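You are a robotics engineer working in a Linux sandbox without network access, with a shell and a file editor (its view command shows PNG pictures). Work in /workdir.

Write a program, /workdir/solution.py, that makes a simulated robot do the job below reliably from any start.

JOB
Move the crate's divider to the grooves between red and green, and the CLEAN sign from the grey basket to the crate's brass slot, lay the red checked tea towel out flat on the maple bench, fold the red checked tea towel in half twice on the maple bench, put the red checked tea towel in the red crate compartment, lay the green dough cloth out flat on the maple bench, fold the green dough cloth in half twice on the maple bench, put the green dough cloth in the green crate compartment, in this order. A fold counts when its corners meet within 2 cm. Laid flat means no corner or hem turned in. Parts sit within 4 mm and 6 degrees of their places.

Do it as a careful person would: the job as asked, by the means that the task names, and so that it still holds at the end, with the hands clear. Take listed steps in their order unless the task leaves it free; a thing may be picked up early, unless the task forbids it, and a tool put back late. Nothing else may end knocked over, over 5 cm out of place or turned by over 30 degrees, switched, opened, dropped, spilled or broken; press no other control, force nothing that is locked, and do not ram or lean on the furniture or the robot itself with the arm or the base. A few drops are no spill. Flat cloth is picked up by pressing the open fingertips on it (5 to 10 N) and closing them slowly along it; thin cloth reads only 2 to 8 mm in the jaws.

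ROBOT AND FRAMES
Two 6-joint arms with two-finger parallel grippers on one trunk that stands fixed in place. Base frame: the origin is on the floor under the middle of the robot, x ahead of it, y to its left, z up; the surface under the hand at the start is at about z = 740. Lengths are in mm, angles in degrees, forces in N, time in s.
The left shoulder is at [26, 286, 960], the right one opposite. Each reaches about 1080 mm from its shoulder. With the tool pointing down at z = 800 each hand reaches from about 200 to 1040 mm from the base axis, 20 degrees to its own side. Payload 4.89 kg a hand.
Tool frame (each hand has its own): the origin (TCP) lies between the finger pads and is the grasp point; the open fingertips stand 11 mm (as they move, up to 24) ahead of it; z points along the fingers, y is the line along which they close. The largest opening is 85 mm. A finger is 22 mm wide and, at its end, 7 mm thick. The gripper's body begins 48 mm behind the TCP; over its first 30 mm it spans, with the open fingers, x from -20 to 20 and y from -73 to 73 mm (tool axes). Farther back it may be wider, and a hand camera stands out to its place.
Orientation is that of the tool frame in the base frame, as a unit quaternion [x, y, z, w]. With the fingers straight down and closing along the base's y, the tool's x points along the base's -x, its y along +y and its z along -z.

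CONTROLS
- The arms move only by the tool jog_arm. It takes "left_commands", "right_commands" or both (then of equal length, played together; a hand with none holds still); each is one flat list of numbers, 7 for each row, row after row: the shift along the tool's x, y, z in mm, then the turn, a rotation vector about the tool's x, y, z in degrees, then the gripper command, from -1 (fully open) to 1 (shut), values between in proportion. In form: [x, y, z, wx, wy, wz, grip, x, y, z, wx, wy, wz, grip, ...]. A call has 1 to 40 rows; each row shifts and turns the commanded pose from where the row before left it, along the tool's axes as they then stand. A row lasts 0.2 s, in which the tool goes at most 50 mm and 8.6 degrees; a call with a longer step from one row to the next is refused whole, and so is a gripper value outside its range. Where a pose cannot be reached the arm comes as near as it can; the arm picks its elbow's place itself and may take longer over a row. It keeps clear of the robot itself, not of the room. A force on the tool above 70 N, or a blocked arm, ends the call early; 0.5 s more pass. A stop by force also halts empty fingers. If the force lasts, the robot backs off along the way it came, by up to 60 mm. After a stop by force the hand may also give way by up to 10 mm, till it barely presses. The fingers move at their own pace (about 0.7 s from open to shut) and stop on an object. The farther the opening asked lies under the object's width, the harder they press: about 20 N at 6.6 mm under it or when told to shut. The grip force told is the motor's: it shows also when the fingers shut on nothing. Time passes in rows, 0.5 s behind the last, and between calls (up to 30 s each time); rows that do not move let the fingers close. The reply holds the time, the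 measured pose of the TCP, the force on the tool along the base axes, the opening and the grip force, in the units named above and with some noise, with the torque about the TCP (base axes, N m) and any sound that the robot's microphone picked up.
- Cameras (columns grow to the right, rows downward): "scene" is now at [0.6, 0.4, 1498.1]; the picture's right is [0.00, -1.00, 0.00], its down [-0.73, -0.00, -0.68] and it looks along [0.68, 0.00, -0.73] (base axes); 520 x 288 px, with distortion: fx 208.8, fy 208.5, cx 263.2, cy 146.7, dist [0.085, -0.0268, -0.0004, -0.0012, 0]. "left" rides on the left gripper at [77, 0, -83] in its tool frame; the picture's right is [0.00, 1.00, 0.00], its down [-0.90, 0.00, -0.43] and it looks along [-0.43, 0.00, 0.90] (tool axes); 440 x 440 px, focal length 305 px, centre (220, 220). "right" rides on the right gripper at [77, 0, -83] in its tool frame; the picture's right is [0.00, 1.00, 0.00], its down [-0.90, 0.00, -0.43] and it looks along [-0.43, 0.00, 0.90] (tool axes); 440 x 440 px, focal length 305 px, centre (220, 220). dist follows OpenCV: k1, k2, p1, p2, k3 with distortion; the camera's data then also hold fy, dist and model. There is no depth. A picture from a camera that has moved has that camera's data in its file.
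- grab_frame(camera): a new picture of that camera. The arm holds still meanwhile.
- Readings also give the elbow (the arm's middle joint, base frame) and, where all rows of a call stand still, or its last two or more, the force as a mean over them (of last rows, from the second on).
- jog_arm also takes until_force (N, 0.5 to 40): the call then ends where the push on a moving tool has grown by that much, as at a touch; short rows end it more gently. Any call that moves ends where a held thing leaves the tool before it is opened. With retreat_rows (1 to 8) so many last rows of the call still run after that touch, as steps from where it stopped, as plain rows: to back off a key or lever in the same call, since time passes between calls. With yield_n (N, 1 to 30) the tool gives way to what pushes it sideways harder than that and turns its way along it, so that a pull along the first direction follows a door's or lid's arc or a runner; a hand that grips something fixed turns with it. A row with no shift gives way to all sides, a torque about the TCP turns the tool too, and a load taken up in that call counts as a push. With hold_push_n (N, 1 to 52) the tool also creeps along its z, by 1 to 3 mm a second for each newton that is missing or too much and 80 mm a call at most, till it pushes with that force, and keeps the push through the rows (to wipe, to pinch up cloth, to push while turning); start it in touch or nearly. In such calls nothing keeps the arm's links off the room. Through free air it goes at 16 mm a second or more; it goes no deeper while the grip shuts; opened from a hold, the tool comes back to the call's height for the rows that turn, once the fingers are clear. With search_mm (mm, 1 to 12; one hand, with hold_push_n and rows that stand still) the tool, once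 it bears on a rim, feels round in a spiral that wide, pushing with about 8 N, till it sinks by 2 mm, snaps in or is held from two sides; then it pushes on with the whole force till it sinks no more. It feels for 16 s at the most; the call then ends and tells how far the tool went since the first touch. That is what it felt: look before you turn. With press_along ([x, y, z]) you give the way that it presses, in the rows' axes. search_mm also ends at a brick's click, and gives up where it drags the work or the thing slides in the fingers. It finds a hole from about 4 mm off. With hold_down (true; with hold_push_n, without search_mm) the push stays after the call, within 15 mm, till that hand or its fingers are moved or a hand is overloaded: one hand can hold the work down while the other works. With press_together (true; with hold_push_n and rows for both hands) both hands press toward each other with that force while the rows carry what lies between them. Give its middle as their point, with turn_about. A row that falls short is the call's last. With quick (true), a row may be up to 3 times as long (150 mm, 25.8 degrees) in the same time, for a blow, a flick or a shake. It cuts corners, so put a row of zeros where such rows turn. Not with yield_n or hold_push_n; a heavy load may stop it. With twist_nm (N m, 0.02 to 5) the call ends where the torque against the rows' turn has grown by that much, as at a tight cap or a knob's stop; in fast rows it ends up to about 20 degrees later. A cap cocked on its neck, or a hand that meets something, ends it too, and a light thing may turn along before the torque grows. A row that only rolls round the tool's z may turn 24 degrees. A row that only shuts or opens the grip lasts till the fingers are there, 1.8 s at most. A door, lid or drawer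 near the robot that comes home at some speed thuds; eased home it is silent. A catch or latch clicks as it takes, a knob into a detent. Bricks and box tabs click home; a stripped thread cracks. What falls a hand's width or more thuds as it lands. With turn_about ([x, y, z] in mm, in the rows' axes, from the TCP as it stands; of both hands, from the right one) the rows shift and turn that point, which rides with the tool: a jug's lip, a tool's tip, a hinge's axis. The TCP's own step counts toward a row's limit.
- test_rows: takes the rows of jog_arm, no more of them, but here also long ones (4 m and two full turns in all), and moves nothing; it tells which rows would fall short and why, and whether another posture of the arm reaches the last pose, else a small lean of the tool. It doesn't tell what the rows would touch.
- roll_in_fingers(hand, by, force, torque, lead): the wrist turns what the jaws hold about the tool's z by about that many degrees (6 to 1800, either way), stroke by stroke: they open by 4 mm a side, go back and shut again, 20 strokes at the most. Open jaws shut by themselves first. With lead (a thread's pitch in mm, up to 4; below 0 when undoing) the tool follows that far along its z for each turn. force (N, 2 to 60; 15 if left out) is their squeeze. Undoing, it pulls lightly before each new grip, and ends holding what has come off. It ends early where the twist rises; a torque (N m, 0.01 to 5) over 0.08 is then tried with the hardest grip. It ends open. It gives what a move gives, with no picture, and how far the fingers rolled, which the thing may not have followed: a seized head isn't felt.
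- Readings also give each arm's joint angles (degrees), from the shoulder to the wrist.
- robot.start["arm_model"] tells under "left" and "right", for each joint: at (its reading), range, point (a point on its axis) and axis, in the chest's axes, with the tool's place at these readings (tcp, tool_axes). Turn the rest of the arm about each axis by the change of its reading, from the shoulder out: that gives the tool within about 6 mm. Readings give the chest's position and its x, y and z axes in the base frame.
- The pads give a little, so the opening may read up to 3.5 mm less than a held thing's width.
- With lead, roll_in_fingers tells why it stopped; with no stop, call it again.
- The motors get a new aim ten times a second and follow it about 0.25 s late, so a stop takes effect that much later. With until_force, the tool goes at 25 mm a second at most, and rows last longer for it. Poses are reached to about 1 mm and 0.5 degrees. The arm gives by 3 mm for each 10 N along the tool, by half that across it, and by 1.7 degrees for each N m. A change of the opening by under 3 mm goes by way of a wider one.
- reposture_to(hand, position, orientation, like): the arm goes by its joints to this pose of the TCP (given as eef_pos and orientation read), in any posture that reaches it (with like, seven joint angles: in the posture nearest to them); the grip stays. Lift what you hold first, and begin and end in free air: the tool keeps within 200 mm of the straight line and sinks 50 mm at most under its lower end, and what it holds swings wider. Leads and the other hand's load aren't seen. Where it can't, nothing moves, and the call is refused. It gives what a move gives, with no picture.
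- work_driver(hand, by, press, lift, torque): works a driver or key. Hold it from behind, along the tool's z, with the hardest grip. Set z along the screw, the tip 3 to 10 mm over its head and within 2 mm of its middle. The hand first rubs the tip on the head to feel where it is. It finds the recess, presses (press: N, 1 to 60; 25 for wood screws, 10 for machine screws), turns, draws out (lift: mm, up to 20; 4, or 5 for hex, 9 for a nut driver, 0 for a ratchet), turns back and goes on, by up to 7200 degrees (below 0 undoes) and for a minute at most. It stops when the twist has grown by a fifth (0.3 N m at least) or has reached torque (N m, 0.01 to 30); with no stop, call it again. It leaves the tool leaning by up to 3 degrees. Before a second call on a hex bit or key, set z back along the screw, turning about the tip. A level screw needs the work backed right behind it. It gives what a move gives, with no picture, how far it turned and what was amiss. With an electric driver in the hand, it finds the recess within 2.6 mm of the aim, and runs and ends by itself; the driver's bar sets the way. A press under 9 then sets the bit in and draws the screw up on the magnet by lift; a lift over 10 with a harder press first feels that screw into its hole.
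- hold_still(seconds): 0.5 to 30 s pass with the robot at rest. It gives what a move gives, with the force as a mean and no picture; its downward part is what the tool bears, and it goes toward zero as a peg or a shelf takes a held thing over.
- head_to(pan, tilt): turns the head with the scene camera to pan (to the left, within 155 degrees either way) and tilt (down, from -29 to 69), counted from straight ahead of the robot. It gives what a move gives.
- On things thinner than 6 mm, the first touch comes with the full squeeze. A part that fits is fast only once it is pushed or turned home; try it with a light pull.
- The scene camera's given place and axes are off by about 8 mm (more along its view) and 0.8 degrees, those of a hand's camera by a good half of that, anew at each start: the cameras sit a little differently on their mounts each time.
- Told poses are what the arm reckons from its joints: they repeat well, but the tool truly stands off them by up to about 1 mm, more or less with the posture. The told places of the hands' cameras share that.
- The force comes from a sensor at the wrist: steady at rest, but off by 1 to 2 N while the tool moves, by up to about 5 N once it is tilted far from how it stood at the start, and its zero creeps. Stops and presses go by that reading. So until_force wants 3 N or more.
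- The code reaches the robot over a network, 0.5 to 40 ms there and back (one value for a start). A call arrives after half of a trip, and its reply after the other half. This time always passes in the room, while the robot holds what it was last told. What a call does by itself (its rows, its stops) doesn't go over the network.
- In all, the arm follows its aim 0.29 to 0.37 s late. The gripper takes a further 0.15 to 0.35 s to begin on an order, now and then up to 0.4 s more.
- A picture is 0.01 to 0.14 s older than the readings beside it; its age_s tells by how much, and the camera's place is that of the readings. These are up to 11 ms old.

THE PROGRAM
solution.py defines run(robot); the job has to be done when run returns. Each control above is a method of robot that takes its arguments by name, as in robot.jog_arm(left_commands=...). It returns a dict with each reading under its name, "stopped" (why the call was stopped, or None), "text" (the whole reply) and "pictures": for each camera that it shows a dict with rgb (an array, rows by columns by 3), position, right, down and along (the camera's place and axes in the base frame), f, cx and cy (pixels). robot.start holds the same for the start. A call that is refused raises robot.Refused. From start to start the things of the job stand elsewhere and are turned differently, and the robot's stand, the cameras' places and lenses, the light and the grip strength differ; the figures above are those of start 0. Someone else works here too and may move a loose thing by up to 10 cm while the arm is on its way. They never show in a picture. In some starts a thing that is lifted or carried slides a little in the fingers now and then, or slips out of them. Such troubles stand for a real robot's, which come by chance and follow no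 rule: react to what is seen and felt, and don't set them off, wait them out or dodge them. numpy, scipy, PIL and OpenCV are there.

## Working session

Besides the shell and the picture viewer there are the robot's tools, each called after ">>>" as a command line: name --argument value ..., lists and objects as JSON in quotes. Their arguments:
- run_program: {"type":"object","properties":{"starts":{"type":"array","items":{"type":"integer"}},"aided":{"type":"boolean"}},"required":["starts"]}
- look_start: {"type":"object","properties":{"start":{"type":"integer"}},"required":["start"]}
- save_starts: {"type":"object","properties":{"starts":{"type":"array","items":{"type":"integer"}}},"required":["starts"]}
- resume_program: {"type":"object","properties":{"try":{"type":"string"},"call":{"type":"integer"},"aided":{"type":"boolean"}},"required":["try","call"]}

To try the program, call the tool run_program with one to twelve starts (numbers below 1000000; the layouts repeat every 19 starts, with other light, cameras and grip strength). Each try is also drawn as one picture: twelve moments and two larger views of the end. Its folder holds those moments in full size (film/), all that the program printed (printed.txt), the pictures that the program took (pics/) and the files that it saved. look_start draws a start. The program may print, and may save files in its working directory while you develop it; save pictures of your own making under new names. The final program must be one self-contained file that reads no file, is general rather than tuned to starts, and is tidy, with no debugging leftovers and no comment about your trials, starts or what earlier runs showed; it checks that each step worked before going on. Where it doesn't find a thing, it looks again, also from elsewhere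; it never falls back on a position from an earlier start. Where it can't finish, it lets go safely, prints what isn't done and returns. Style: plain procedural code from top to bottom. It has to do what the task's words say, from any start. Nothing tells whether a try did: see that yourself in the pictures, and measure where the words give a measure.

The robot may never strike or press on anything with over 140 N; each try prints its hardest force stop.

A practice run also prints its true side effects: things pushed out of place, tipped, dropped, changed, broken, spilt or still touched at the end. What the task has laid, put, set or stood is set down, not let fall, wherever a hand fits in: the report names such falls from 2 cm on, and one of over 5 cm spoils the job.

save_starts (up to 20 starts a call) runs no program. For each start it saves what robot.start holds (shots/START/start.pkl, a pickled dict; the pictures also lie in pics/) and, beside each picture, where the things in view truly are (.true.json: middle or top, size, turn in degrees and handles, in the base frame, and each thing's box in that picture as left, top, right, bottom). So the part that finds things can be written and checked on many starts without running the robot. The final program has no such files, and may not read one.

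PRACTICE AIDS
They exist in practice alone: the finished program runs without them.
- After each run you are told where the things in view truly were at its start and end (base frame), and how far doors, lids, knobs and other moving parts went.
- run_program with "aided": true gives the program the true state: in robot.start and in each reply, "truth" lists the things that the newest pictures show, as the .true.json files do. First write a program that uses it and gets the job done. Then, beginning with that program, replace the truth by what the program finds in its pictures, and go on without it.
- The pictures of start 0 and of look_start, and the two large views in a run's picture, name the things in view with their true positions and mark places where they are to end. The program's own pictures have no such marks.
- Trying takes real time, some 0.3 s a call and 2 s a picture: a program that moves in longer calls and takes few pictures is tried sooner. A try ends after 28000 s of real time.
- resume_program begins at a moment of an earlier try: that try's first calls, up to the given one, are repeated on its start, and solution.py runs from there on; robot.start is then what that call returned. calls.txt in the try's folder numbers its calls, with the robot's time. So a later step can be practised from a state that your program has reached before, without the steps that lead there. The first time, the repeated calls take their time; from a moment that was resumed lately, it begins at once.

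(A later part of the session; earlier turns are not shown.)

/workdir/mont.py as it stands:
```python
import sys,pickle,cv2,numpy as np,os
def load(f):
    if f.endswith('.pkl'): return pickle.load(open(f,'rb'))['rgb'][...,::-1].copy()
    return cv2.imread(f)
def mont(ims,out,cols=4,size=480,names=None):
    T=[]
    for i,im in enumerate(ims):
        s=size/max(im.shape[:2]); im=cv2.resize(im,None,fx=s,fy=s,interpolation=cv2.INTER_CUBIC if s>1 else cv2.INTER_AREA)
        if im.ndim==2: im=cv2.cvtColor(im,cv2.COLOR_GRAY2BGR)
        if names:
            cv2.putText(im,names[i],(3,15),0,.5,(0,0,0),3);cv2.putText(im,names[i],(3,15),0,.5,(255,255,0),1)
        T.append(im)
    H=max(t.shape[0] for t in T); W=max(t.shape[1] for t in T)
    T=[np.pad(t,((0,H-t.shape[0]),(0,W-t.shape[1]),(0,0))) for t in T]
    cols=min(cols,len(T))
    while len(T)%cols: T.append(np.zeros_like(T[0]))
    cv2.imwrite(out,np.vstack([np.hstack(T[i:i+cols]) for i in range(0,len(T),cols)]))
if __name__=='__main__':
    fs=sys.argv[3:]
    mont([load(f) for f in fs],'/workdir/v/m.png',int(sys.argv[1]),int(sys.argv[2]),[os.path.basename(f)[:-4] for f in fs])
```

>>> run_program --starts '[20,21,22,23,24,27,28,29,31,32,34,37]' --aided true

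```text
start 20: the program crashed; ended at 0 s after 0 calls; force stops 0; side effects: none; picture: runs/031_start20/film.png
truly, at the start (base frame, mm): linen crate middle [664.0, -253.0, 765.0], turned -59.0 degrees; crate divider middle [808.0, -167.0, 779.0], turned -59.0 degrees; clean sign middle [430.0, 476.0, 781.0], turned -89.0 degrees; red checked tea towel middle [711.0, 479.0, 759.0], its own corners [[809.0, 588.0, 746.0], [613.0, 588.0, 768.0], [642.0, 370.0, 747.0], [799.0, 373.0, 749.0]], 32% lying open; maple bench top [810.0, 190.0, 740.0], turned 90.0 degrees; red crate compartment top [748.0, -203.0, 746.0], turned -59.0 degrees; green dough cloth middle [539.0, 478.0, 758.0], its own corners [[616.0, 561.0, 767.0], [444.0, 572.0, 753.0], [448.0, 378.0, 745.0], [633.0, 383.0, 745.0]], 47% lying open; green crate compartment top [578.0, -304.0, 746.0], turned -59.0 degrees; grey wash basket middle [623.0, 478.0, 767.0], turned -89.0 degrees
truly, at the end (base frame, mm): linen crate middle [664.0, -253.0, 765.0], turned -59.0 degrees; crate divider middle [808.0, -167.0, 779.0], turned -59.0 degrees; clean sign middle [430.0, 476.0, 781.0], turned -89.0 degrees; red checked tea towel middle [711.0, 479.0, 759.0], its own corners [[809.0, 588.0, 746.0], [613.0, 588.0, 768.0], [642.0, 370.0, 747.0], [799.0, 373.0, 749.0]], 32% lying open; maple bench top [810.0, 190.0, 740.0], turned 90.0 degrees; red crate compartment top [748.0, -203.0, 746.0], turned -59.0 degrees; green dough cloth middle [539.0, 478.0, 758.0], its own corners [[616.0, 561.0, 767.0], [444.0, 572.0, 753.0], [448.0, 378.0, 745.0], [633.0, 383.0, 745.0]], 47% lying open; green crate compartment top [578.0, -304.0, 746.0], turned -59.0 degrees; grey wash basket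 middle [623.0, 478.0, 767.0], turned -89.0 degrees
Traceback (most recent call last):
  File "solution.py", line 765, in run
    spy('fit','lower','take','divider_in','sign_in','height_of','insert','slide')
    ~~~^^^^^^^^^^^^^^^^^^^^^^^^^^^^^^^^^^^^^^^^^^^^^^^^^^^^^^^^^^^^^^^^^^^^^^^^^^
  File "solution.py", line 762, in spy
    for n in names: globals()[n]=wrapf(n,globals()[n])
                                         ~~~~~~~~~^^^
KeyError: 'insert'

start 21: the program crashed; ended at 0 s after 0 calls; force stops 0; side effects: none; picture: runs/031_start21/film.png
truly, at the start (base frame, mm): linen crate middle [693.0, -387.0, 765.0], turned -163.0 degrees; crate divider middle [741.0, -547.0, 779.0], turned -163.0 degrees; clean sign middle [432.0, 245.0, 781.0], turned -87.0 degrees; red checked tea towel middle [713.0, 262.0, 759.0], its own corners [[805.0, 376.0, 746.0], [609.0, 366.0, 768.0], [649.0, 149.0, 747.0], [806.0, 160.0, 749.0]], 32% lying open; maple bench top [810.0, -10.0, 740.0], turned 90.0 degrees; red crate compartment top [722.0, -481.0, 746.0], turned -163.0 degrees; green dough cloth middle [541.0, 252.0, 758.0], its own corners [[613.0, 339.0, 767.0], [441.0, 341.0, 753.0], [455.0, 148.0, 745.0], [640.0, 162.0, 745.0]], 46% lying open; green crate compartment top [665.0, -291.0, 746.0], turned -163.0 degrees; grey wash basket middle [625.0, 256.0, 767.0], turned -87.0 degrees
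truly, at the end (base frame, mm): linen crate middle [693.0, -387.0, 765.0], turned -163.0 degrees; crate divider middle [741.0, -547.0, 779.0], turned -163.0 degrees; clean sign middle [432.0, 245.0, 781.0], turned -87.0 degrees; red checked tea towel middle [713.0, 262.0, 759.0], its own corners [[805.0, 376.0, 746.0], [609.0, 366.0, 768.0], [649.0, 149.0, 747.0], [806.0, 160.0, 749.0]], 32% lying open; maple bench top [810.0, -10.0, 740.0], turned 90.0 degrees; red crate compartment top [722.0, -481.0, 746.0], turned -163.0 degrees; green dough cloth middle [541.0, 252.0, 758.0], its own corners [[613.0, 339.0, 767.0], [441.0, 341.0, 753.0], [455.0, 148.0, 745.0], [640.0, 162.0, 745.0]], 46% lying open; green crate compartment top [665.0, -291.0, 746.0], turned -163.0 degrees; grey wash basket middle [625.0, 256.0, 767.0], turned -87.0 degrees
Traceback (most recent call last):
  File "solution.py", line 765, in run
    spy('fit','lower','take','divider_in','sign_in','height_of','insert','slide')
    ~~~^^^^^^^^^^^^^^^^^^^^^^^^^^^^^^^^^^^^^^^^^^^^^^^^^^^^^^^^^^^^^^^^^^^^^^^^^^
  File "solution.py", line 762, in spy
    for n in names: globals()[n]=wrapf(n,globals()[n])
                                         ~~~~~~~~~^^^
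KeyError: 'insert'

start 22: the program crashed; ended at 0 s after 0 calls; force stops 0; side effects: none; picture: runs/031_start22/film.png
truly, at the start (base frame, mm): linen crate middle [657.0, -360.0, 765.0], turned 56.0 degrees; crate divider middle [518.0, -267.0, 779.0], turned 56.0 degrees; clean sign middle [387.0, 401.0, 781.0], turned -102.0 degrees; red checked tea towel middle [662.0, 343.0, 759.0], its own corners [[781.0, 429.0, 746.0], [590.0, 471.0, 767.0], [571.0, 252.0, 747.0], [726.0, 221.0, 749.0]], 33% lying open; maple bench top [760.0, 40.0, 740.0], turned 90.0 degrees; red crate compartment top [575.0, -305.0, 746.0], turned 56.0 degrees; green dough cloth middle [494.0, 380.0, 758.0], its own corners [[586.0, 445.0, 767.0], [421.0, 492.0, 753.0], [383.0, 301.0, 745.0], [566.0, 266.0, 745.0]], 46% lying open; green crate compartment top [740.0, -415.0, 746.0], turned 56.0 degrees; grey wash basket middle [576.0, 361.0, 767.0], turned -102.0 degrees
truly, at the end (base frame, mm): linen crate middle [657.0, -360.0, 765.0], turned 56.0 degrees; crate divider middle [518.0, -267.0, 779.0], turned 56.0 degrees; clean sign middle [387.0, 401.0, 781.0], turned -102.0 degrees; red checked tea towel middle [662.0, 343.0, 759.0], its own corners [[781.0, 429.0, 746.0], [590.0, 471.0, 767.0], [571.0, 252.0, 747.0], [726.0, 221.0, 749.0]], 33% lying open; maple bench top [760.0, 40.0, 740.0], turned 90.0 degrees; red crate compartment top [575.0, -305.0, 746.0], turned 56.0 degrees; green dough cloth middle [494.0, 380.0, 758.0], its own corners [[586.0, 445.0, 767.0], [421.0, 492.0, 753.0], [383.0, 301.0, 745.0], [566.0, 266.0, 745.0]], 46% lying open; green crate compartment top [740.0, -415.0, 746.0], turned 56.0 degrees; grey wash basket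 middle [576.0, 361.0, 767.0], turned -102.0 degrees
Traceback (most recent call last):
  File "solution.py", line 765, in run
    spy('fit','lower','take','divider_in','sign_in','height_of','insert','slide')
    ~~~^^^^^^^^^^^^^^^^^^^^^^^^^^^^^^^^^^^^^^^^^^^^^^^^^^^^^^^^^^^^^^^^^^^^^^^^^^
  File "solution.py", line 762, in spy
    for n in names: globals()[n]=wrapf(n,globals()[n])
                                         ~~~~~~~~~^^^
KeyError: 'insert'

start 23: the program crashed; ended at 0 s after 0 calls; force stops 0; side effects: none; picture: runs/031_start23/film.png
truly, at the start (base frame, mm): linen crate middle [749.0, -103.0, 765.0], turned -85.0 degrees; crate divider middle [916.0, -89.0, 779.0], turned -85.0 degrees; clean sign middle [426.0, 514.0, 781.0], turned -92.0 degrees; red checked tea towel middle [707.0, 504.0, 759.0], its own corners [[809.0, 609.0, 746.0], [614.0, 618.0, 768.0], [632.0, 398.0, 747.0], [790.0, 394.0, 749.0]], 32% lying open; maple bench top [810.0, 190.0, 740.0], turned 90.0 degrees; red crate compartment top [847.0, -94.0, 746.0], turned -85.0 degrees; green dough cloth middle [535.0, 511.0, 758.0], its own corners [[614.0, 590.0, 767.0], [444.0, 609.0, 753.0], [439.0, 415.0, 745.0], [625.0, 412.0, 745.0]], 46% lying open; green crate compartment top [650.0, -111.0, 746.0], turned -85.0 degrees; grey wash basket middle [618.0, 507.0, 767.0], turned -92.0 degrees
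truly, at the end (base frame, mm): linen crate middle [749.0, -103.0, 765.0], turned -85.0 degrees; crate divider middle [916.0, -89.0, 779.0], turned -85.0 degrees; clean sign middle [426.0, 514.0, 781.0], turned -92.0 degrees; red checked tea towel middle [707.0, 504.0, 759.0], its own corners [[809.0, 609.0, 746.0], [614.0, 618.0, 768.0], [632.0, 398.0, 747.0], [790.0, 394.0, 749.0]], 32% lying open; maple bench top [810.0, 190.0, 740.0], turned 90.0 degrees; red crate compartment top [847.0, -94.0, 746.0], turned -85.0 degrees; green dough cloth middle [535.0, 511.0, 758.0], its own corners [[614.0, 590.0, 767.0], [444.0, 609.0, 753.0], [439.0, 415.0, 745.0], [625.0, 412.0, 745.0]], 46% lying open; green crate compartment top [650.0, -111.0, 746.0], turned -85.0 degrees; grey wash basket middle [618.0, 507.0, 767.0], turned -92.0 degrees
Traceback (most recent call last):
  File "solution.py", line 765, in run
    spy('fit','lower','take','divider_in','sign_in','height_of','insert','slide')
    ~~~^^^^^^^^^^^^^^^^^^^^^^^^^^^^^^^^^^^^^^^^^^^^^^^^^^^^^^^^^^^^^^^^^^^^^^^^^^
  File "solution.py", line 762, in spy
    for n in names: globals()[n]=wrapf(n,globals()[n])
                                         ~~~~~~~~~^^^
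KeyError: 'insert'

start 24: the program crashed; ended at 0 s after 0 calls; force stops 0; side effects: none; picture: runs/031_start24/film.png
truly, at the start (base frame, mm): linen crate middle [684.0, -294.0, 765.0], turned 127.0 degrees; crate divider middle [550.0, -394.0, 779.0], turned 127.0 degrees; clean sign middle [390.0, 407.0, 781.0], turned -92.0 degrees; red checked tea towel middle [671.0, 397.0, 759.0], its own corners [[774.0, 502.0, 746.0], [578.0, 511.0, 768.0], [597.0, 291.0, 747.0], [754.0, 287.0, 749.0]], 32% lying open; maple bench top [760.0, 140.0, 740.0], turned 90.0 degrees; red crate compartment top [605.0, -353.0, 746.0], turned 127.0 degrees; green dough cloth middle [499.0, 404.0, 758.0], its own corners [[579.0, 484.0, 768.0], [408.0, 502.0, 753.0], [403.0, 308.0, 745.0], [589.0, 305.0, 745.0]], 46% lying open; green crate compartment top [764.0, -234.0, 746.0], turned 127.0 degrees; grey wash basket middle [583.0, 400.0, 767.0], turned -92.0 degrees
truly, at the end (base frame, mm): linen crate middle [684.0, -294.0, 765.0], turned 127.0 degrees; crate divider middle [550.0, -394.0, 779.0], turned 127.0 degrees; clean sign middle [390.0, 407.0, 781.0], turned -92.0 degrees; red checked tea towel middle [671.0, 397.0, 759.0], its own corners [[774.0, 502.0, 746.0], [578.0, 511.0, 768.0], [597.0, 291.0, 747.0], [754.0, 287.0, 749.0]], 32% lying open; maple bench top [760.0, 140.0, 740.0], turned 90.0 degrees; red crate compartment top [605.0, -353.0, 746.0], turned 127.0 degrees; green dough cloth middle [499.0, 404.0, 758.0], its own corners [[579.0, 484.0, 768.0], [408.0, 502.0, 753.0], [403.0, 308.0, 745.0], [589.0, 305.0, 745.0]], 46% lying open; green crate compartment top [764.0, -234.0, 746.0], turned 127.0 degrees; grey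 wash basket middle [583.0, 400.0, 767.0], turned -92.0 degrees
Traceback (most recent call last):
  File "solution.py", line 765, in run
    spy('fit','lower','take','divider_in','sign_in','height_of','insert','slide')
    ~~~^^^^^^^^^^^^^^^^^^^^^^^^^^^^^^^^^^^^^^^^^^^^^^^^^^^^^^^^^^^^^^^^^^^^^^^^^^
  File "solution.py", line 762, in spy
    for n in names: globals()[n]=wrapf(n,globals()[n])
                                         ~~~~~~~~~^^^
KeyError: 'insert'

start 27: the program crashed; ended at 0 s after 0 calls; force stops 0; side effects: none; picture: runs/031_start27/film.png
truly, at the start (base frame, mm): linen crate middle [578.0, -307.0, 765.0], turned 105.0 degrees; crate divider middle [416.0, -349.0, 779.0], turned 105.0 degrees; clean sign middle [376.0, 369.0, 781.0], turned -93.0 degrees; red checked tea towel middle [657.0, 354.0, 759.0], its own corners [[762.0, 457.0, 746.0], [566.0, 470.0, 768.0], [581.0, 250.0, 747.0], [739.0, 243.0, 749.0]], 32% lying open; maple bench top [760.0, 90.0, 740.0], turned 90.0 degrees; red crate compartment top [482.0, -332.0, 746.0], turned 105.0 degrees; green dough cloth middle [486.0, 364.0, 758.0], its own corners [[567.0, 443.0, 766.0], [396.0, 464.0, 753.0], [388.0, 270.0, 745.0], [574.0, 264.0, 745.0]], 46% lying open; green crate compartment top [674.0, -282.0, 746.0], turned 105.0 degrees; grey wash basket middle [569.0, 359.0, 767.0], turned -93.0 degrees
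truly, at the end (base frame, mm): linen crate middle [578.0, -307.0, 765.0], turned 105.0 degrees; crate divider middle [416.0, -349.0, 779.0], turned 105.0 degrees; clean sign middle [376.0, 369.0, 781.0], turned -93.0 degrees; red checked tea towel middle [657.0, 354.0, 759.0], its own corners [[762.0, 457.0, 746.0], [566.0, 470.0, 768.0], [581.0, 250.0, 747.0], [739.0, 243.0, 749.0]], 32% lying open; maple bench top [760.0, 90.0, 740.0], turned 90.0 degrees; red crate compartment top [482.0, -332.0, 746.0], turned 105.0 degrees; green dough cloth middle [486.0, 364.0, 758.0], its own corners [[567.0, 443.0, 766.0], [396.0, 464.0, 753.0], [388.0, 270.0, 745.0], [574.0, 264.0, 745.0]], 46% lying open; green crate compartment top [674.0, -282.0, 746.0], turned 105.0 degrees; grey wash basket middle [569.0, 359.0, 767.0], turned -93.0 degrees
Traceback (most recent call last):
  File "solution.py", line 765, in run
    spy('fit','lower','take','divider_in','sign_in','height_of','insert','slide')
    ~~~^^^^^^^^^^^^^^^^^^^^^^^^^^^^^^^^^^^^^^^^^^^^^^^^^^^^^^^^^^^^^^^^^^^^^^^^^^
  File "solution.py", line 762, in spy
    for n in names: globals()[n]=wrapf(n,globals()[n])
                                         ~~~~~~~~~^^^
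KeyError: 'insert'

start 28: the program crashed; ended at 0 s after 0 calls; force stops 0; side effects: none; picture: runs/031_start28/film.png
truly, at the start (base frame, mm): linen crate middle [706.0, -254.0, 765.0], turned 87.0 degrees; crate divider middle [538.0, -246.0, 779.0], turned 87.0 degrees; clean sign middle [490.0, 505.0, 781.0], turned -95.0 degrees; red checked tea towel middle [770.0, 482.0, 759.0], its own corners [[877.0, 582.0, 746.0], [682.0, 600.0, 768.0], [691.0, 380.0, 747.0], [848.0, 369.0, 749.0]], 32% lying open; maple bench top [860.0, 190.0, 740.0], turned 90.0 degrees; red crate compartment top [607.0, -249.0, 746.0], turned 87.0 degrees; green dough cloth middle [598.0, 497.0, 758.0], its own corners [[682.0, 573.0, 766.0], [512.0, 599.0, 753.0], [498.0, 405.0, 745.0], [684.0, 394.0, 745.0]], 46% lying open; green crate compartment top [805.0, -258.0, 746.0], turned 87.0 degrees; grey wash basket middle [682.0, 489.0, 767.0], turned -95.0 degrees
truly, at the end (base frame, mm): linen crate middle [706.0, -254.0, 765.0], turned 87.0 degrees; crate divider middle [538.0, -246.0, 779.0], turned 87.0 degrees; clean sign middle [490.0, 505.0, 781.0], turned -95.0 degrees; red checked tea towel middle [770.0, 482.0, 759.0], its own corners [[877.0, 582.0, 746.0], [682.0, 600.0, 768.0], [691.0, 380.0, 747.0], [848.0, 369.0, 749.0]], 32% lying open; maple bench top [860.0, 190.0, 740.0], turned 90.0 degrees; red crate compartment top [607.0, -249.0, 746.0], turned 87.0 degrees; green dough cloth middle [598.0, 497.0, 758.0], its own corners [[682.0, 573.0, 766.0], [512.0, 599.0, 753.0], [498.0, 405.0, 745.0], [684.0, 394.0, 745.0]], 46% lying open; green crate compartment top [805.0, -258.0, 746.0], turned 87.0 degrees; grey wash basket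 middle [682.0, 489.0, 767.0], turned -95.0 degrees
Traceback (most recent call last):
  File "solution.py", line 765, in run
    spy('fit','lower','take','divider_in','sign_in','height_of','insert','slide')
    ~~~^^^^^^^^^^^^^^^^^^^^^^^^^^^^^^^^^^^^^^^^^^^^^^^^^^^^^^^^^^^^^^^^^^^^^^^^^^
  File "solution.py", line 762, in spy
    for n in names: globals()[n]=wrapf(n,globals()[n])
                                         ~~~~~~~~~^^^
KeyError: 'insert'

start 29: the program crashed; ended at 0 s after 0 calls; force stops 0; side effects: none; picture: runs/031_start29/film.png
truly, at the start (base frame, mm): linen crate middle [685.0, -289.0, 765.0], turned 82.0 degrees; crate divider middle [519.0, -265.0, 779.0], turned 82.0 degrees; clean sign middle [431.0, 454.0, 781.0], turned -96.0 degrees; red checked tea towel middle [710.0, 423.0, 759.0], its own corners [[820.0, 520.0, 746.0], [626.0, 544.0, 768.0], [628.0, 323.0, 747.0], [785.0, 308.0, 749.0]], 32% lying open; maple bench top [810.0, 140.0, 740.0], turned 90.0 degrees; red crate compartment top [587.0, -275.0, 746.0], turned 82.0 degrees; green dough cloth middle [539.0, 443.0, 758.0], its own corners [[623.0, 516.0, 769.0], [456.0, 548.0, 753.0], [437.0, 355.0, 745.0], [622.0, 338.0, 745.0]], 47% lying open; green crate compartment top [783.0, -303.0, 746.0], turned 82.0 degrees; grey wash basket middle [622.0, 433.0, 767.0], turned -96.0 degrees
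truly, at the end (base frame, mm): linen crate middle [685.0, -289.0, 765.0], turned 82.0 degrees; crate divider middle [519.0, -265.0, 779.0], turned 82.0 degrees; clean sign middle [431.0, 454.0, 781.0], turned -96.0 degrees; red checked tea towel middle [710.0, 423.0, 759.0], its own corners [[820.0, 520.0, 746.0], [626.0, 544.0, 768.0], [628.0, 323.0, 747.0], [785.0, 308.0, 749.0]], 32% lying open; maple bench top [810.0, 140.0, 740.0], turned 90.0 degrees; red crate compartment top [587.0, -275.0, 746.0], turned 82.0 degrees; green dough cloth middle [539.0, 443.0, 758.0], its own corners [[623.0, 516.0, 769.0], [456.0, 548.0, 753.0], [437.0, 355.0, 745.0], [622.0, 338.0, 745.0]], 47% lying open; green crate compartment top [783.0, -303.0, 746.0], turned 82.0 degrees; grey wash basket middle [622.0, 433.0, 767.0], turned -96.0 degrees
Traceback (most recent call last):
  File "solution.py", line 765, in run
    spy('fit','lower','take','divider_in','sign_in','height_of','insert','slide')
    ~~~^^^^^^^^^^^^^^^^^^^^^^^^^^^^^^^^^^^^^^^^^^^^^^^^^^^^^^^^^^^^^^^^^^^^^^^^^^
  File "solution.py", line 762, in spy
    for n in names: globals()[n]=wrapf(n,globals()[n])
                                         ~~~~~~~~~^^^
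KeyError: 'insert'

start 31: the program crashed; ended at 0 s after 0 calls; force stops 0; side effects: none; picture: runs/031_start31/film.png
truly, at the start (base frame, mm): linen crate middle [649.0, -293.0, 765.0], turned 174.0 degrees; crate divider middle [631.0, -459.0, 779.0], turned 174.0 degrees; clean sign middle [339.0, 385.0, 781.0], turned -89.0 degrees; red checked tea towel middle [620.0, 389.0, 759.0], its own corners [[717.0, 498.0, 746.0], [522.0, 498.0, 768.0], [551.0, 280.0, 747.0], [709.0, 283.0, 749.0]], 32% lying open; maple bench top [710.0, 90.0, 740.0], turned 90.0 degrees; red crate compartment top [639.0, -391.0, 746.0], turned 174.0 degrees; green dough cloth middle [448.0, 388.0, 758.0], its own corners [[524.0, 471.0, 767.0], [353.0, 481.0, 753.0], [357.0, 287.0, 745.0], [543.0, 293.0, 745.0]], 46% lying open; green crate compartment top [659.0, -194.0, 746.0], turned 174.0 degrees; grey wash basket middle [532.0, 388.0, 767.0], turned -89.0 degrees
truly, at the end (base frame, mm): linen crate middle [649.0, -293.0, 765.0], turned 174.0 degrees; crate divider middle [631.0, -459.0, 779.0], turned 174.0 degrees; clean sign middle [339.0, 385.0, 781.0], turned -89.0 degrees; red checked tea towel middle [620.0, 389.0, 759.0], its own corners [[717.0, 498.0, 746.0], [522.0, 498.0, 768.0], [551.0, 280.0, 747.0], [709.0, 283.0, 749.0]], 32% lying open; maple bench top [710.0, 90.0, 740.0], turned 90.0 degrees; red crate compartment top [639.0, -391.0, 746.0], turned 174.0 degrees; green dough cloth middle [448.0, 388.0, 758.0], its own corners [[524.0, 471.0, 767.0], [353.0, 481.0, 753.0], [357.0, 287.0, 745.0], [543.0, 293.0, 745.0]], 46% lying open; green crate compartment top [659.0, -194.0, 746.0], turned 174.0 degrees; grey wash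 basket middle [532.0, 388.0, 767.0], turned -89.0 degrees
Traceback (most recent call last):
  File "solution.py", line 765, in run
    spy('fit','lower','take','divider_in','sign_in','height_of','insert','slide')
    ~~~^^^^^^^^^^^^^^^^^^^^^^^^^^^^^^^^^^^^^^^^^^^^^^^^^^^^^^^^^^^^^^^^^^^^^^^^^^
  File "solution.py", line 762, in spy
    for n in names: globals()[n]=wrapf(n,globals()[n])
                                         ~~~~~~~~~^^^
KeyError: 'insert'

start 32: the program crashed; ended at 0 s after 0 calls; force stops 0; side effects: none; picture: runs/031_start32/film.png
truly, at the start (base frame, mm): linen crate middle [796.0, -393.0, 765.0], turned -151.0 degrees; crate divider middle [877.0, -540.0, 779.0], turned -151.0 degrees; clean sign middle [440.0, 290.0, 781.0], turned -79.0 degrees; red checked tea towel middle [716.0, 342.0, 759.0], its own corners [[793.0, 467.0, 746.0], [601.0, 433.0, 768.0], [667.0, 223.0, 747.0], [822.0, 254.0, 749.0]], 32% lying open; maple bench top [810.0, -10.0, 740.0], turned 90.0 degrees; red crate compartment top [844.0, -480.0, 746.0], turned -151.0 degrees; green dough cloth middle [547.0, 312.0, 758.0], its own corners [[607.0, 407.0, 767.0], [437.0, 387.0, 753.0], [475.0, 197.0, 745.0], [657.0, 234.0, 745.0]], 46% lying open; green crate compartment top [748.0, -306.0, 746.0], turned -151.0 degrees; grey wash basket middle [629.0, 326.0, 767.0], turned -79.0 degrees
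truly, at the end (base frame, mm): linen crate middle [796.0, -393.0, 765.0], turned -151.0 degrees; crate divider middle [877.0, -540.0, 779.0], turned -151.0 degrees; clean sign middle [440.0, 290.0, 781.0], turned -79.0 degrees; red checked tea towel middle [716.0, 342.0, 759.0], its own corners [[793.0, 467.0, 746.0], [601.0, 433.0, 768.0], [667.0, 223.0, 747.0], [822.0, 254.0, 749.0]], 32% lying open; maple bench top [810.0, -10.0, 740.0], turned 90.0 degrees; red crate compartment top [844.0, -480.0, 746.0], turned -151.0 degrees; green dough cloth middle [547.0, 312.0, 758.0], its own corners [[607.0, 407.0, 767.0], [437.0, 387.0, 753.0], [475.0, 197.0, 745.0], [657.0, 234.0, 745.0]], 46% lying open; green crate compartment top [748.0, -306.0, 746.0], turned -151.0 degrees; grey wash basket middle [629.0, 326.0, 767.0], turned -79.0 degrees
Traceback (most recent call last):
  File "solution.py", line 765, in run
    spy('fit','lower','take','divider_in','sign_in','height_of','insert','slide')
    ~~~^^^^^^^^^^^^^^^^^^^^^^^^^^^^^^^^^^^^^^^^^^^^^^^^^^^^^^^^^^^^^^^^^^^^^^^^^^
  File "solution.py", line 762, in spy
    for n in names: globals()[n]=wrapf(n,globals()[n])
                                         ~~~~~~~~~^^^
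KeyError: 'insert'

start 34: the program crashed; ended at 0 s after 0 calls; force stops 0; side effects: none; picture: runs/031_start34/film.png
truly, at the start (base frame, mm): linen crate middle [879.0, -377.0, 765.0], turned 10.0 degrees; crate divider middle [850.0, -212.0, 779.0], turned 10.0 degrees; clean sign middle [531.0, 363.0, 781.0], turned -86.0 degrees; red checked tea towel middle [812.0, 384.0, 759.0], its own corners [[902.0, 500.0, 746.0], [707.0, 487.0, 768.0], [750.0, 271.0, 747.0], [907.0, 284.0, 749.0]], 32% lying open; maple bench top [910.0, 90.0, 740.0], turned 90.0 degrees; red crate compartment top [862.0, -280.0, 746.0], turned 10.0 degrees; green dough cloth middle [640.0, 372.0, 758.0], its own corners [[711.0, 460.0, 767.0], [539.0, 460.0, 753.0], [556.0, 266.0, 745.0], [741.0, 284.0, 745.0]], 46% lying open; green crate compartment top [896.0, -475.0, 746.0], turned 10.0 degrees; grey wash basket middle [724.0, 378.0, 767.0], turned -86.0 degrees
truly, at the end (base frame, mm): linen crate middle [879.0, -377.0, 765.0], turned 10.0 degrees; crate divider middle [850.0, -212.0, 779.0], turned 10.0 degrees; clean sign middle [531.0, 363.0, 781.0], turned -86.0 degrees; red checked tea towel middle [812.0, 384.0, 759.0], its own corners [[902.0, 500.0, 746.0], [707.0, 487.0, 768.0], [750.0, 271.0, 747.0], [907.0, 284.0, 749.0]], 32% lying open; maple bench top [910.0, 90.0, 740.0], turned 90.0 degrees; red crate compartment top [862.0, -280.0, 746.0], turned 10.0 degrees; green dough cloth middle [640.0, 372.0, 758.0], its own corners [[711.0, 460.0, 767.0], [539.0, 460.0, 753.0], [556.0, 266.0, 745.0], [741.0, 284.0, 745.0]], 46% lying open; green crate compartment top [896.0, -475.0, 746.0], turned 10.0 degrees; grey wash basket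 middle [724.0, 378.0, 767.0], turned -86.0 degrees
Traceback (most recent call last):
  File "solution.py", line 765, in run
    spy('fit','lower','take','divider_in','sign_in','height_of','insert','slide')
    ~~~^^^^^^^^^^^^^^^^^^^^^^^^^^^^^^^^^^^^^^^^^^^^^^^^^^^^^^^^^^^^^^^^^^^^^^^^^^
  File "solution.py", line 762, in spy
    for n in names: globals()[n]=wrapf(n,globals()[n])
                                         ~~~~~~~~~^^^
KeyError: 'insert'

start 37: the program crashed; ended at 0 s after 0 calls; force stops 0; side effects: none; picture: runs/031_start37/film.png
truly, at the start (base frame, mm): linen crate middle [765.0, -359.0, 765.0], turned -51.0 degrees; crate divider middle [896.0, -255.0, 779.0], turned -51.0 degrees; clean sign middle [488.0, 286.0, 781.0], turned -88.0 degrees; red checked tea towel middle [770.0, 296.0, 759.0], its own corners [[864.0, 408.0, 746.0], [669.0, 403.0, 768.0], [703.0, 185.0, 747.0], [860.0, 192.0, 749.0]], 32% lying open; maple bench top [860.0, 40.0, 740.0], turned 90.0 degrees; red crate compartment top [842.0, -298.0, 746.0], turned -51.0 degrees; green dough cloth middle [598.0, 291.0, 758.0], its own corners [[672.0, 376.0, 766.0], [500.0, 383.0, 753.0], [509.0, 189.0, 745.0], [694.0, 198.0, 745.0]], 46% lying open; green crate compartment top [688.0, -421.0, 746.0], turned -51.0 degrees; grey wash basket middle [681.0, 293.0, 767.0], turned -88.0 degrees
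truly, at the end (base frame, mm): linen crate middle [765.0, -359.0, 765.0], turned -51.0 degrees; crate divider middle [896.0, -255.0, 779.0], turned -51.0 degrees; clean sign middle [488.0, 286.0, 781.0], turned -88.0 degrees; red checked tea towel middle [770.0, 296.0, 759.0], its own corners [[864.0, 408.0, 746.0], [669.0, 403.0, 768.0], [703.0, 185.0, 747.0], [860.0, 192.0, 749.0]], 32% lying open; maple bench top [860.0, 40.0, 740.0], turned 90.0 degrees; red crate compartment top [842.0, -298.0, 746.0], turned -51.0 degrees; green dough cloth middle [598.0, 291.0, 758.0], its own corners [[672.0, 376.0, 766.0], [500.0, 383.0, 753.0], [509.0, 189.0, 745.0], [694.0, 198.0, 745.0]], 46% lying open; green crate compartment top [688.0, -421.0, 746.0], turned -51.0 degrees; grey wash basket middle [681.0, 293.0, 767.0], turned -88.0 degrees
Traceback (most recent call last):
  File "solution.py", line 765, in run
    spy('fit','lower','take','divider_in','sign_in','height_of','insert','slide')
    ~~~^^^^^^^^^^^^^^^^^^^^^^^^^^^^^^^^^^^^^^^^^^^^^^^^^^^^^^^^^^^^^^^^^^^^^^^^^^
  File "solution.py", line 762, in spy
    for n in names: globals()[n]=wrapf(n,globals()[n])
                                         ~~~~~~~~~^^^
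KeyError: 'insert'
```

```bash
cd /workdir; for d in runs/031*; do echo $(basename $d) $(grep -h 'divider_in\|> lower\|probe\|height_of\|FAIL' $d/log.txt | sed 's/#[0-9].*->//; s/> //; s/lower//; s/\.\(.\)0$/.\1/; s/probe/|/' ); done
```

```text
031_start20
031_start21
031_start22
031_start23
031_start24
031_start27
031_start28
031_start29
031_start31
031_start32
031_start34
031_start37grep: runs/031_start20/log.txt: No such file or directory
grep: runs/031_start21/log.txt: No such file or directory
grep: runs/031_start22/log.txt: No such file or directory
grep: runs/031_start23/log.txt: No such file or directory
grep: runs/031_start24/log.txt: No such file or directory
grep: runs/031_start27/log.txt: No such file or directory
grep: runs/031_start28/log.txt: No such file or directory
grep: runs/031_start29/log.txt: No such file or directory
grep: runs/031_start31/log.txt: No such file or directory
grep: runs/031_start32/log.txt: No such file or directory
grep: runs/031_start34/log.txt: No such file or directory
grep: runs/031_start37/log.txt: No such file or directory
```

```bash
cd /workdir && ls && wc -l src/*.py exp/*.py && cat mk.sh lib.py
```

```text
exp
last.sh
lay.py
lib.py
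mk.sh
mont.py
off.py
old
pics
runs
shots
show.sh
solution.py
src
start0
sum.sh
t1.py
t2.py
v
  232 src/a_motion.py
   76 src/b_vision.py
  227 src/c_find.py
  167 src/d_crate.py
    8 exp/an9.py
   65 exp/base0.py
   50 exp/c1.py
   42 exp/c2.py
  216 exp/c3.py
   60 exp/dbg.py
   19 exp/e1.py
   37 exp/e10.py
   11 exp/e11.py
    5 exp/e12.py
   12 exp/e13.py
   14 exp/e14.py
   13 exp/e15.py
   20 exp/e16.py
   12 exp/e17.py
   15 exp/e18.py
   16 exp/e19.py
   21 exp/e2.py
   19 exp/e20.py
   11 exp/e21.py
   14 exp/e22.py
   17 exp/e3.py
   14 exp/e4.py
   19 exp/e5.py
   28 exp/e6.py
   12 exp/e7.py
    7 exp/e8.py
   31 exp/e9.py
 1510 total
#!/bin/bash
cd /workdir; cat src/*.py exp/dbg.py exp/$1.py > solution.py; python3 -m pyflakes solution.py 2>/dev/null | grep undefined; python3 -c "import ast;ast.parse(open('solution.py').read())"
import glob,pickle,sys,json,os
for f in sorted(glob.glob('/workdir/src/*.py')): exec(compile(open(f).read(),f,'exec'))
from mont import mont
np.set_printoptions(precision=1,suppress=True,linewidth=200)
def P(f): return pickle.load(open(f,'rb'))
def ortho(p,mid,reach,z=745,step=.5,lines=50):
    G=grid(mid,reach,z,step); im=sample(p,G)[::-1,::-1,::-1].copy()
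    def px(q): return (int((mid[1]+reach-q[1])/step),int((mid[0]+reach-q[0])/step))
    if lines:
      for v in range(-1000,1300,lines):
        if abs(v-mid[0])<reach: y=px((v,0))[1]; cv2.line(im,(0,y),(9999,y),(255,255,0),1); cv2.putText(im,str(v),(2,y-2),0,.45,(0,0,0),1)
        if abs(v-mid[1])<reach: x=px((0,v))[0]; cv2.line(im,(x,0),(x,9999),(255,255,0),1); cv2.putText(im,str(v),(x+2,32),0,.45,(0,0,0),1)
    for t in p.get('truth') or []:
        for i,c in enumerate(t.get('own_corners',[])): cv2.circle(im,px(c),4,(255,0,0),2); cv2.putText(im,str(i),px(c),0,.6,(255,0,0),2)
    return im,px
def marked(p,gamma=.7,s=2):
    im=cv2.resize((255*(p['rgb'][...,::-1]/255.)**gamma).astype(np.uint8),None,fx=s,fy=s,interpolation=cv2.INTER_CUBIC)
    for t in p.get('truth') or []:
        for i,c in enumerate(t.get('own_corners',[])): q=tuple(((project(p,c)+.5)*s).astype(int).tolist()); cv2.circle(im,q,3,(255,0,0),1); cv2.putText(im,str(i),q,0,.5,(255,0,0),1)
    return im
def layout(s):
    d={}
    for f in glob.glob('/workdir/shots/%d/pics/*.true.json'%(s%19)):
        for t in json.load(open(f))['things']: d[t['name']]=t
    return d
def TT(p,n):
    return ([t for t in (p.get('truth') or [] if 'rgb' in p else p.values()) if n in t['name']] or [None])[0]
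def TP(p,n):
    t=TT(p,n); q=np.array([*t['centre'][:2],t['yaw']-90.]); return at(world(q,({'l':6.5,'b':-6.2}.get(n[0],0),0)),q[2])
def dirs(run): return sorted(glob.glob('/workdir/runs/%03d_*'%run),key=num)
def num(d): return int(d.split('start')[1].split('/')[0])
```

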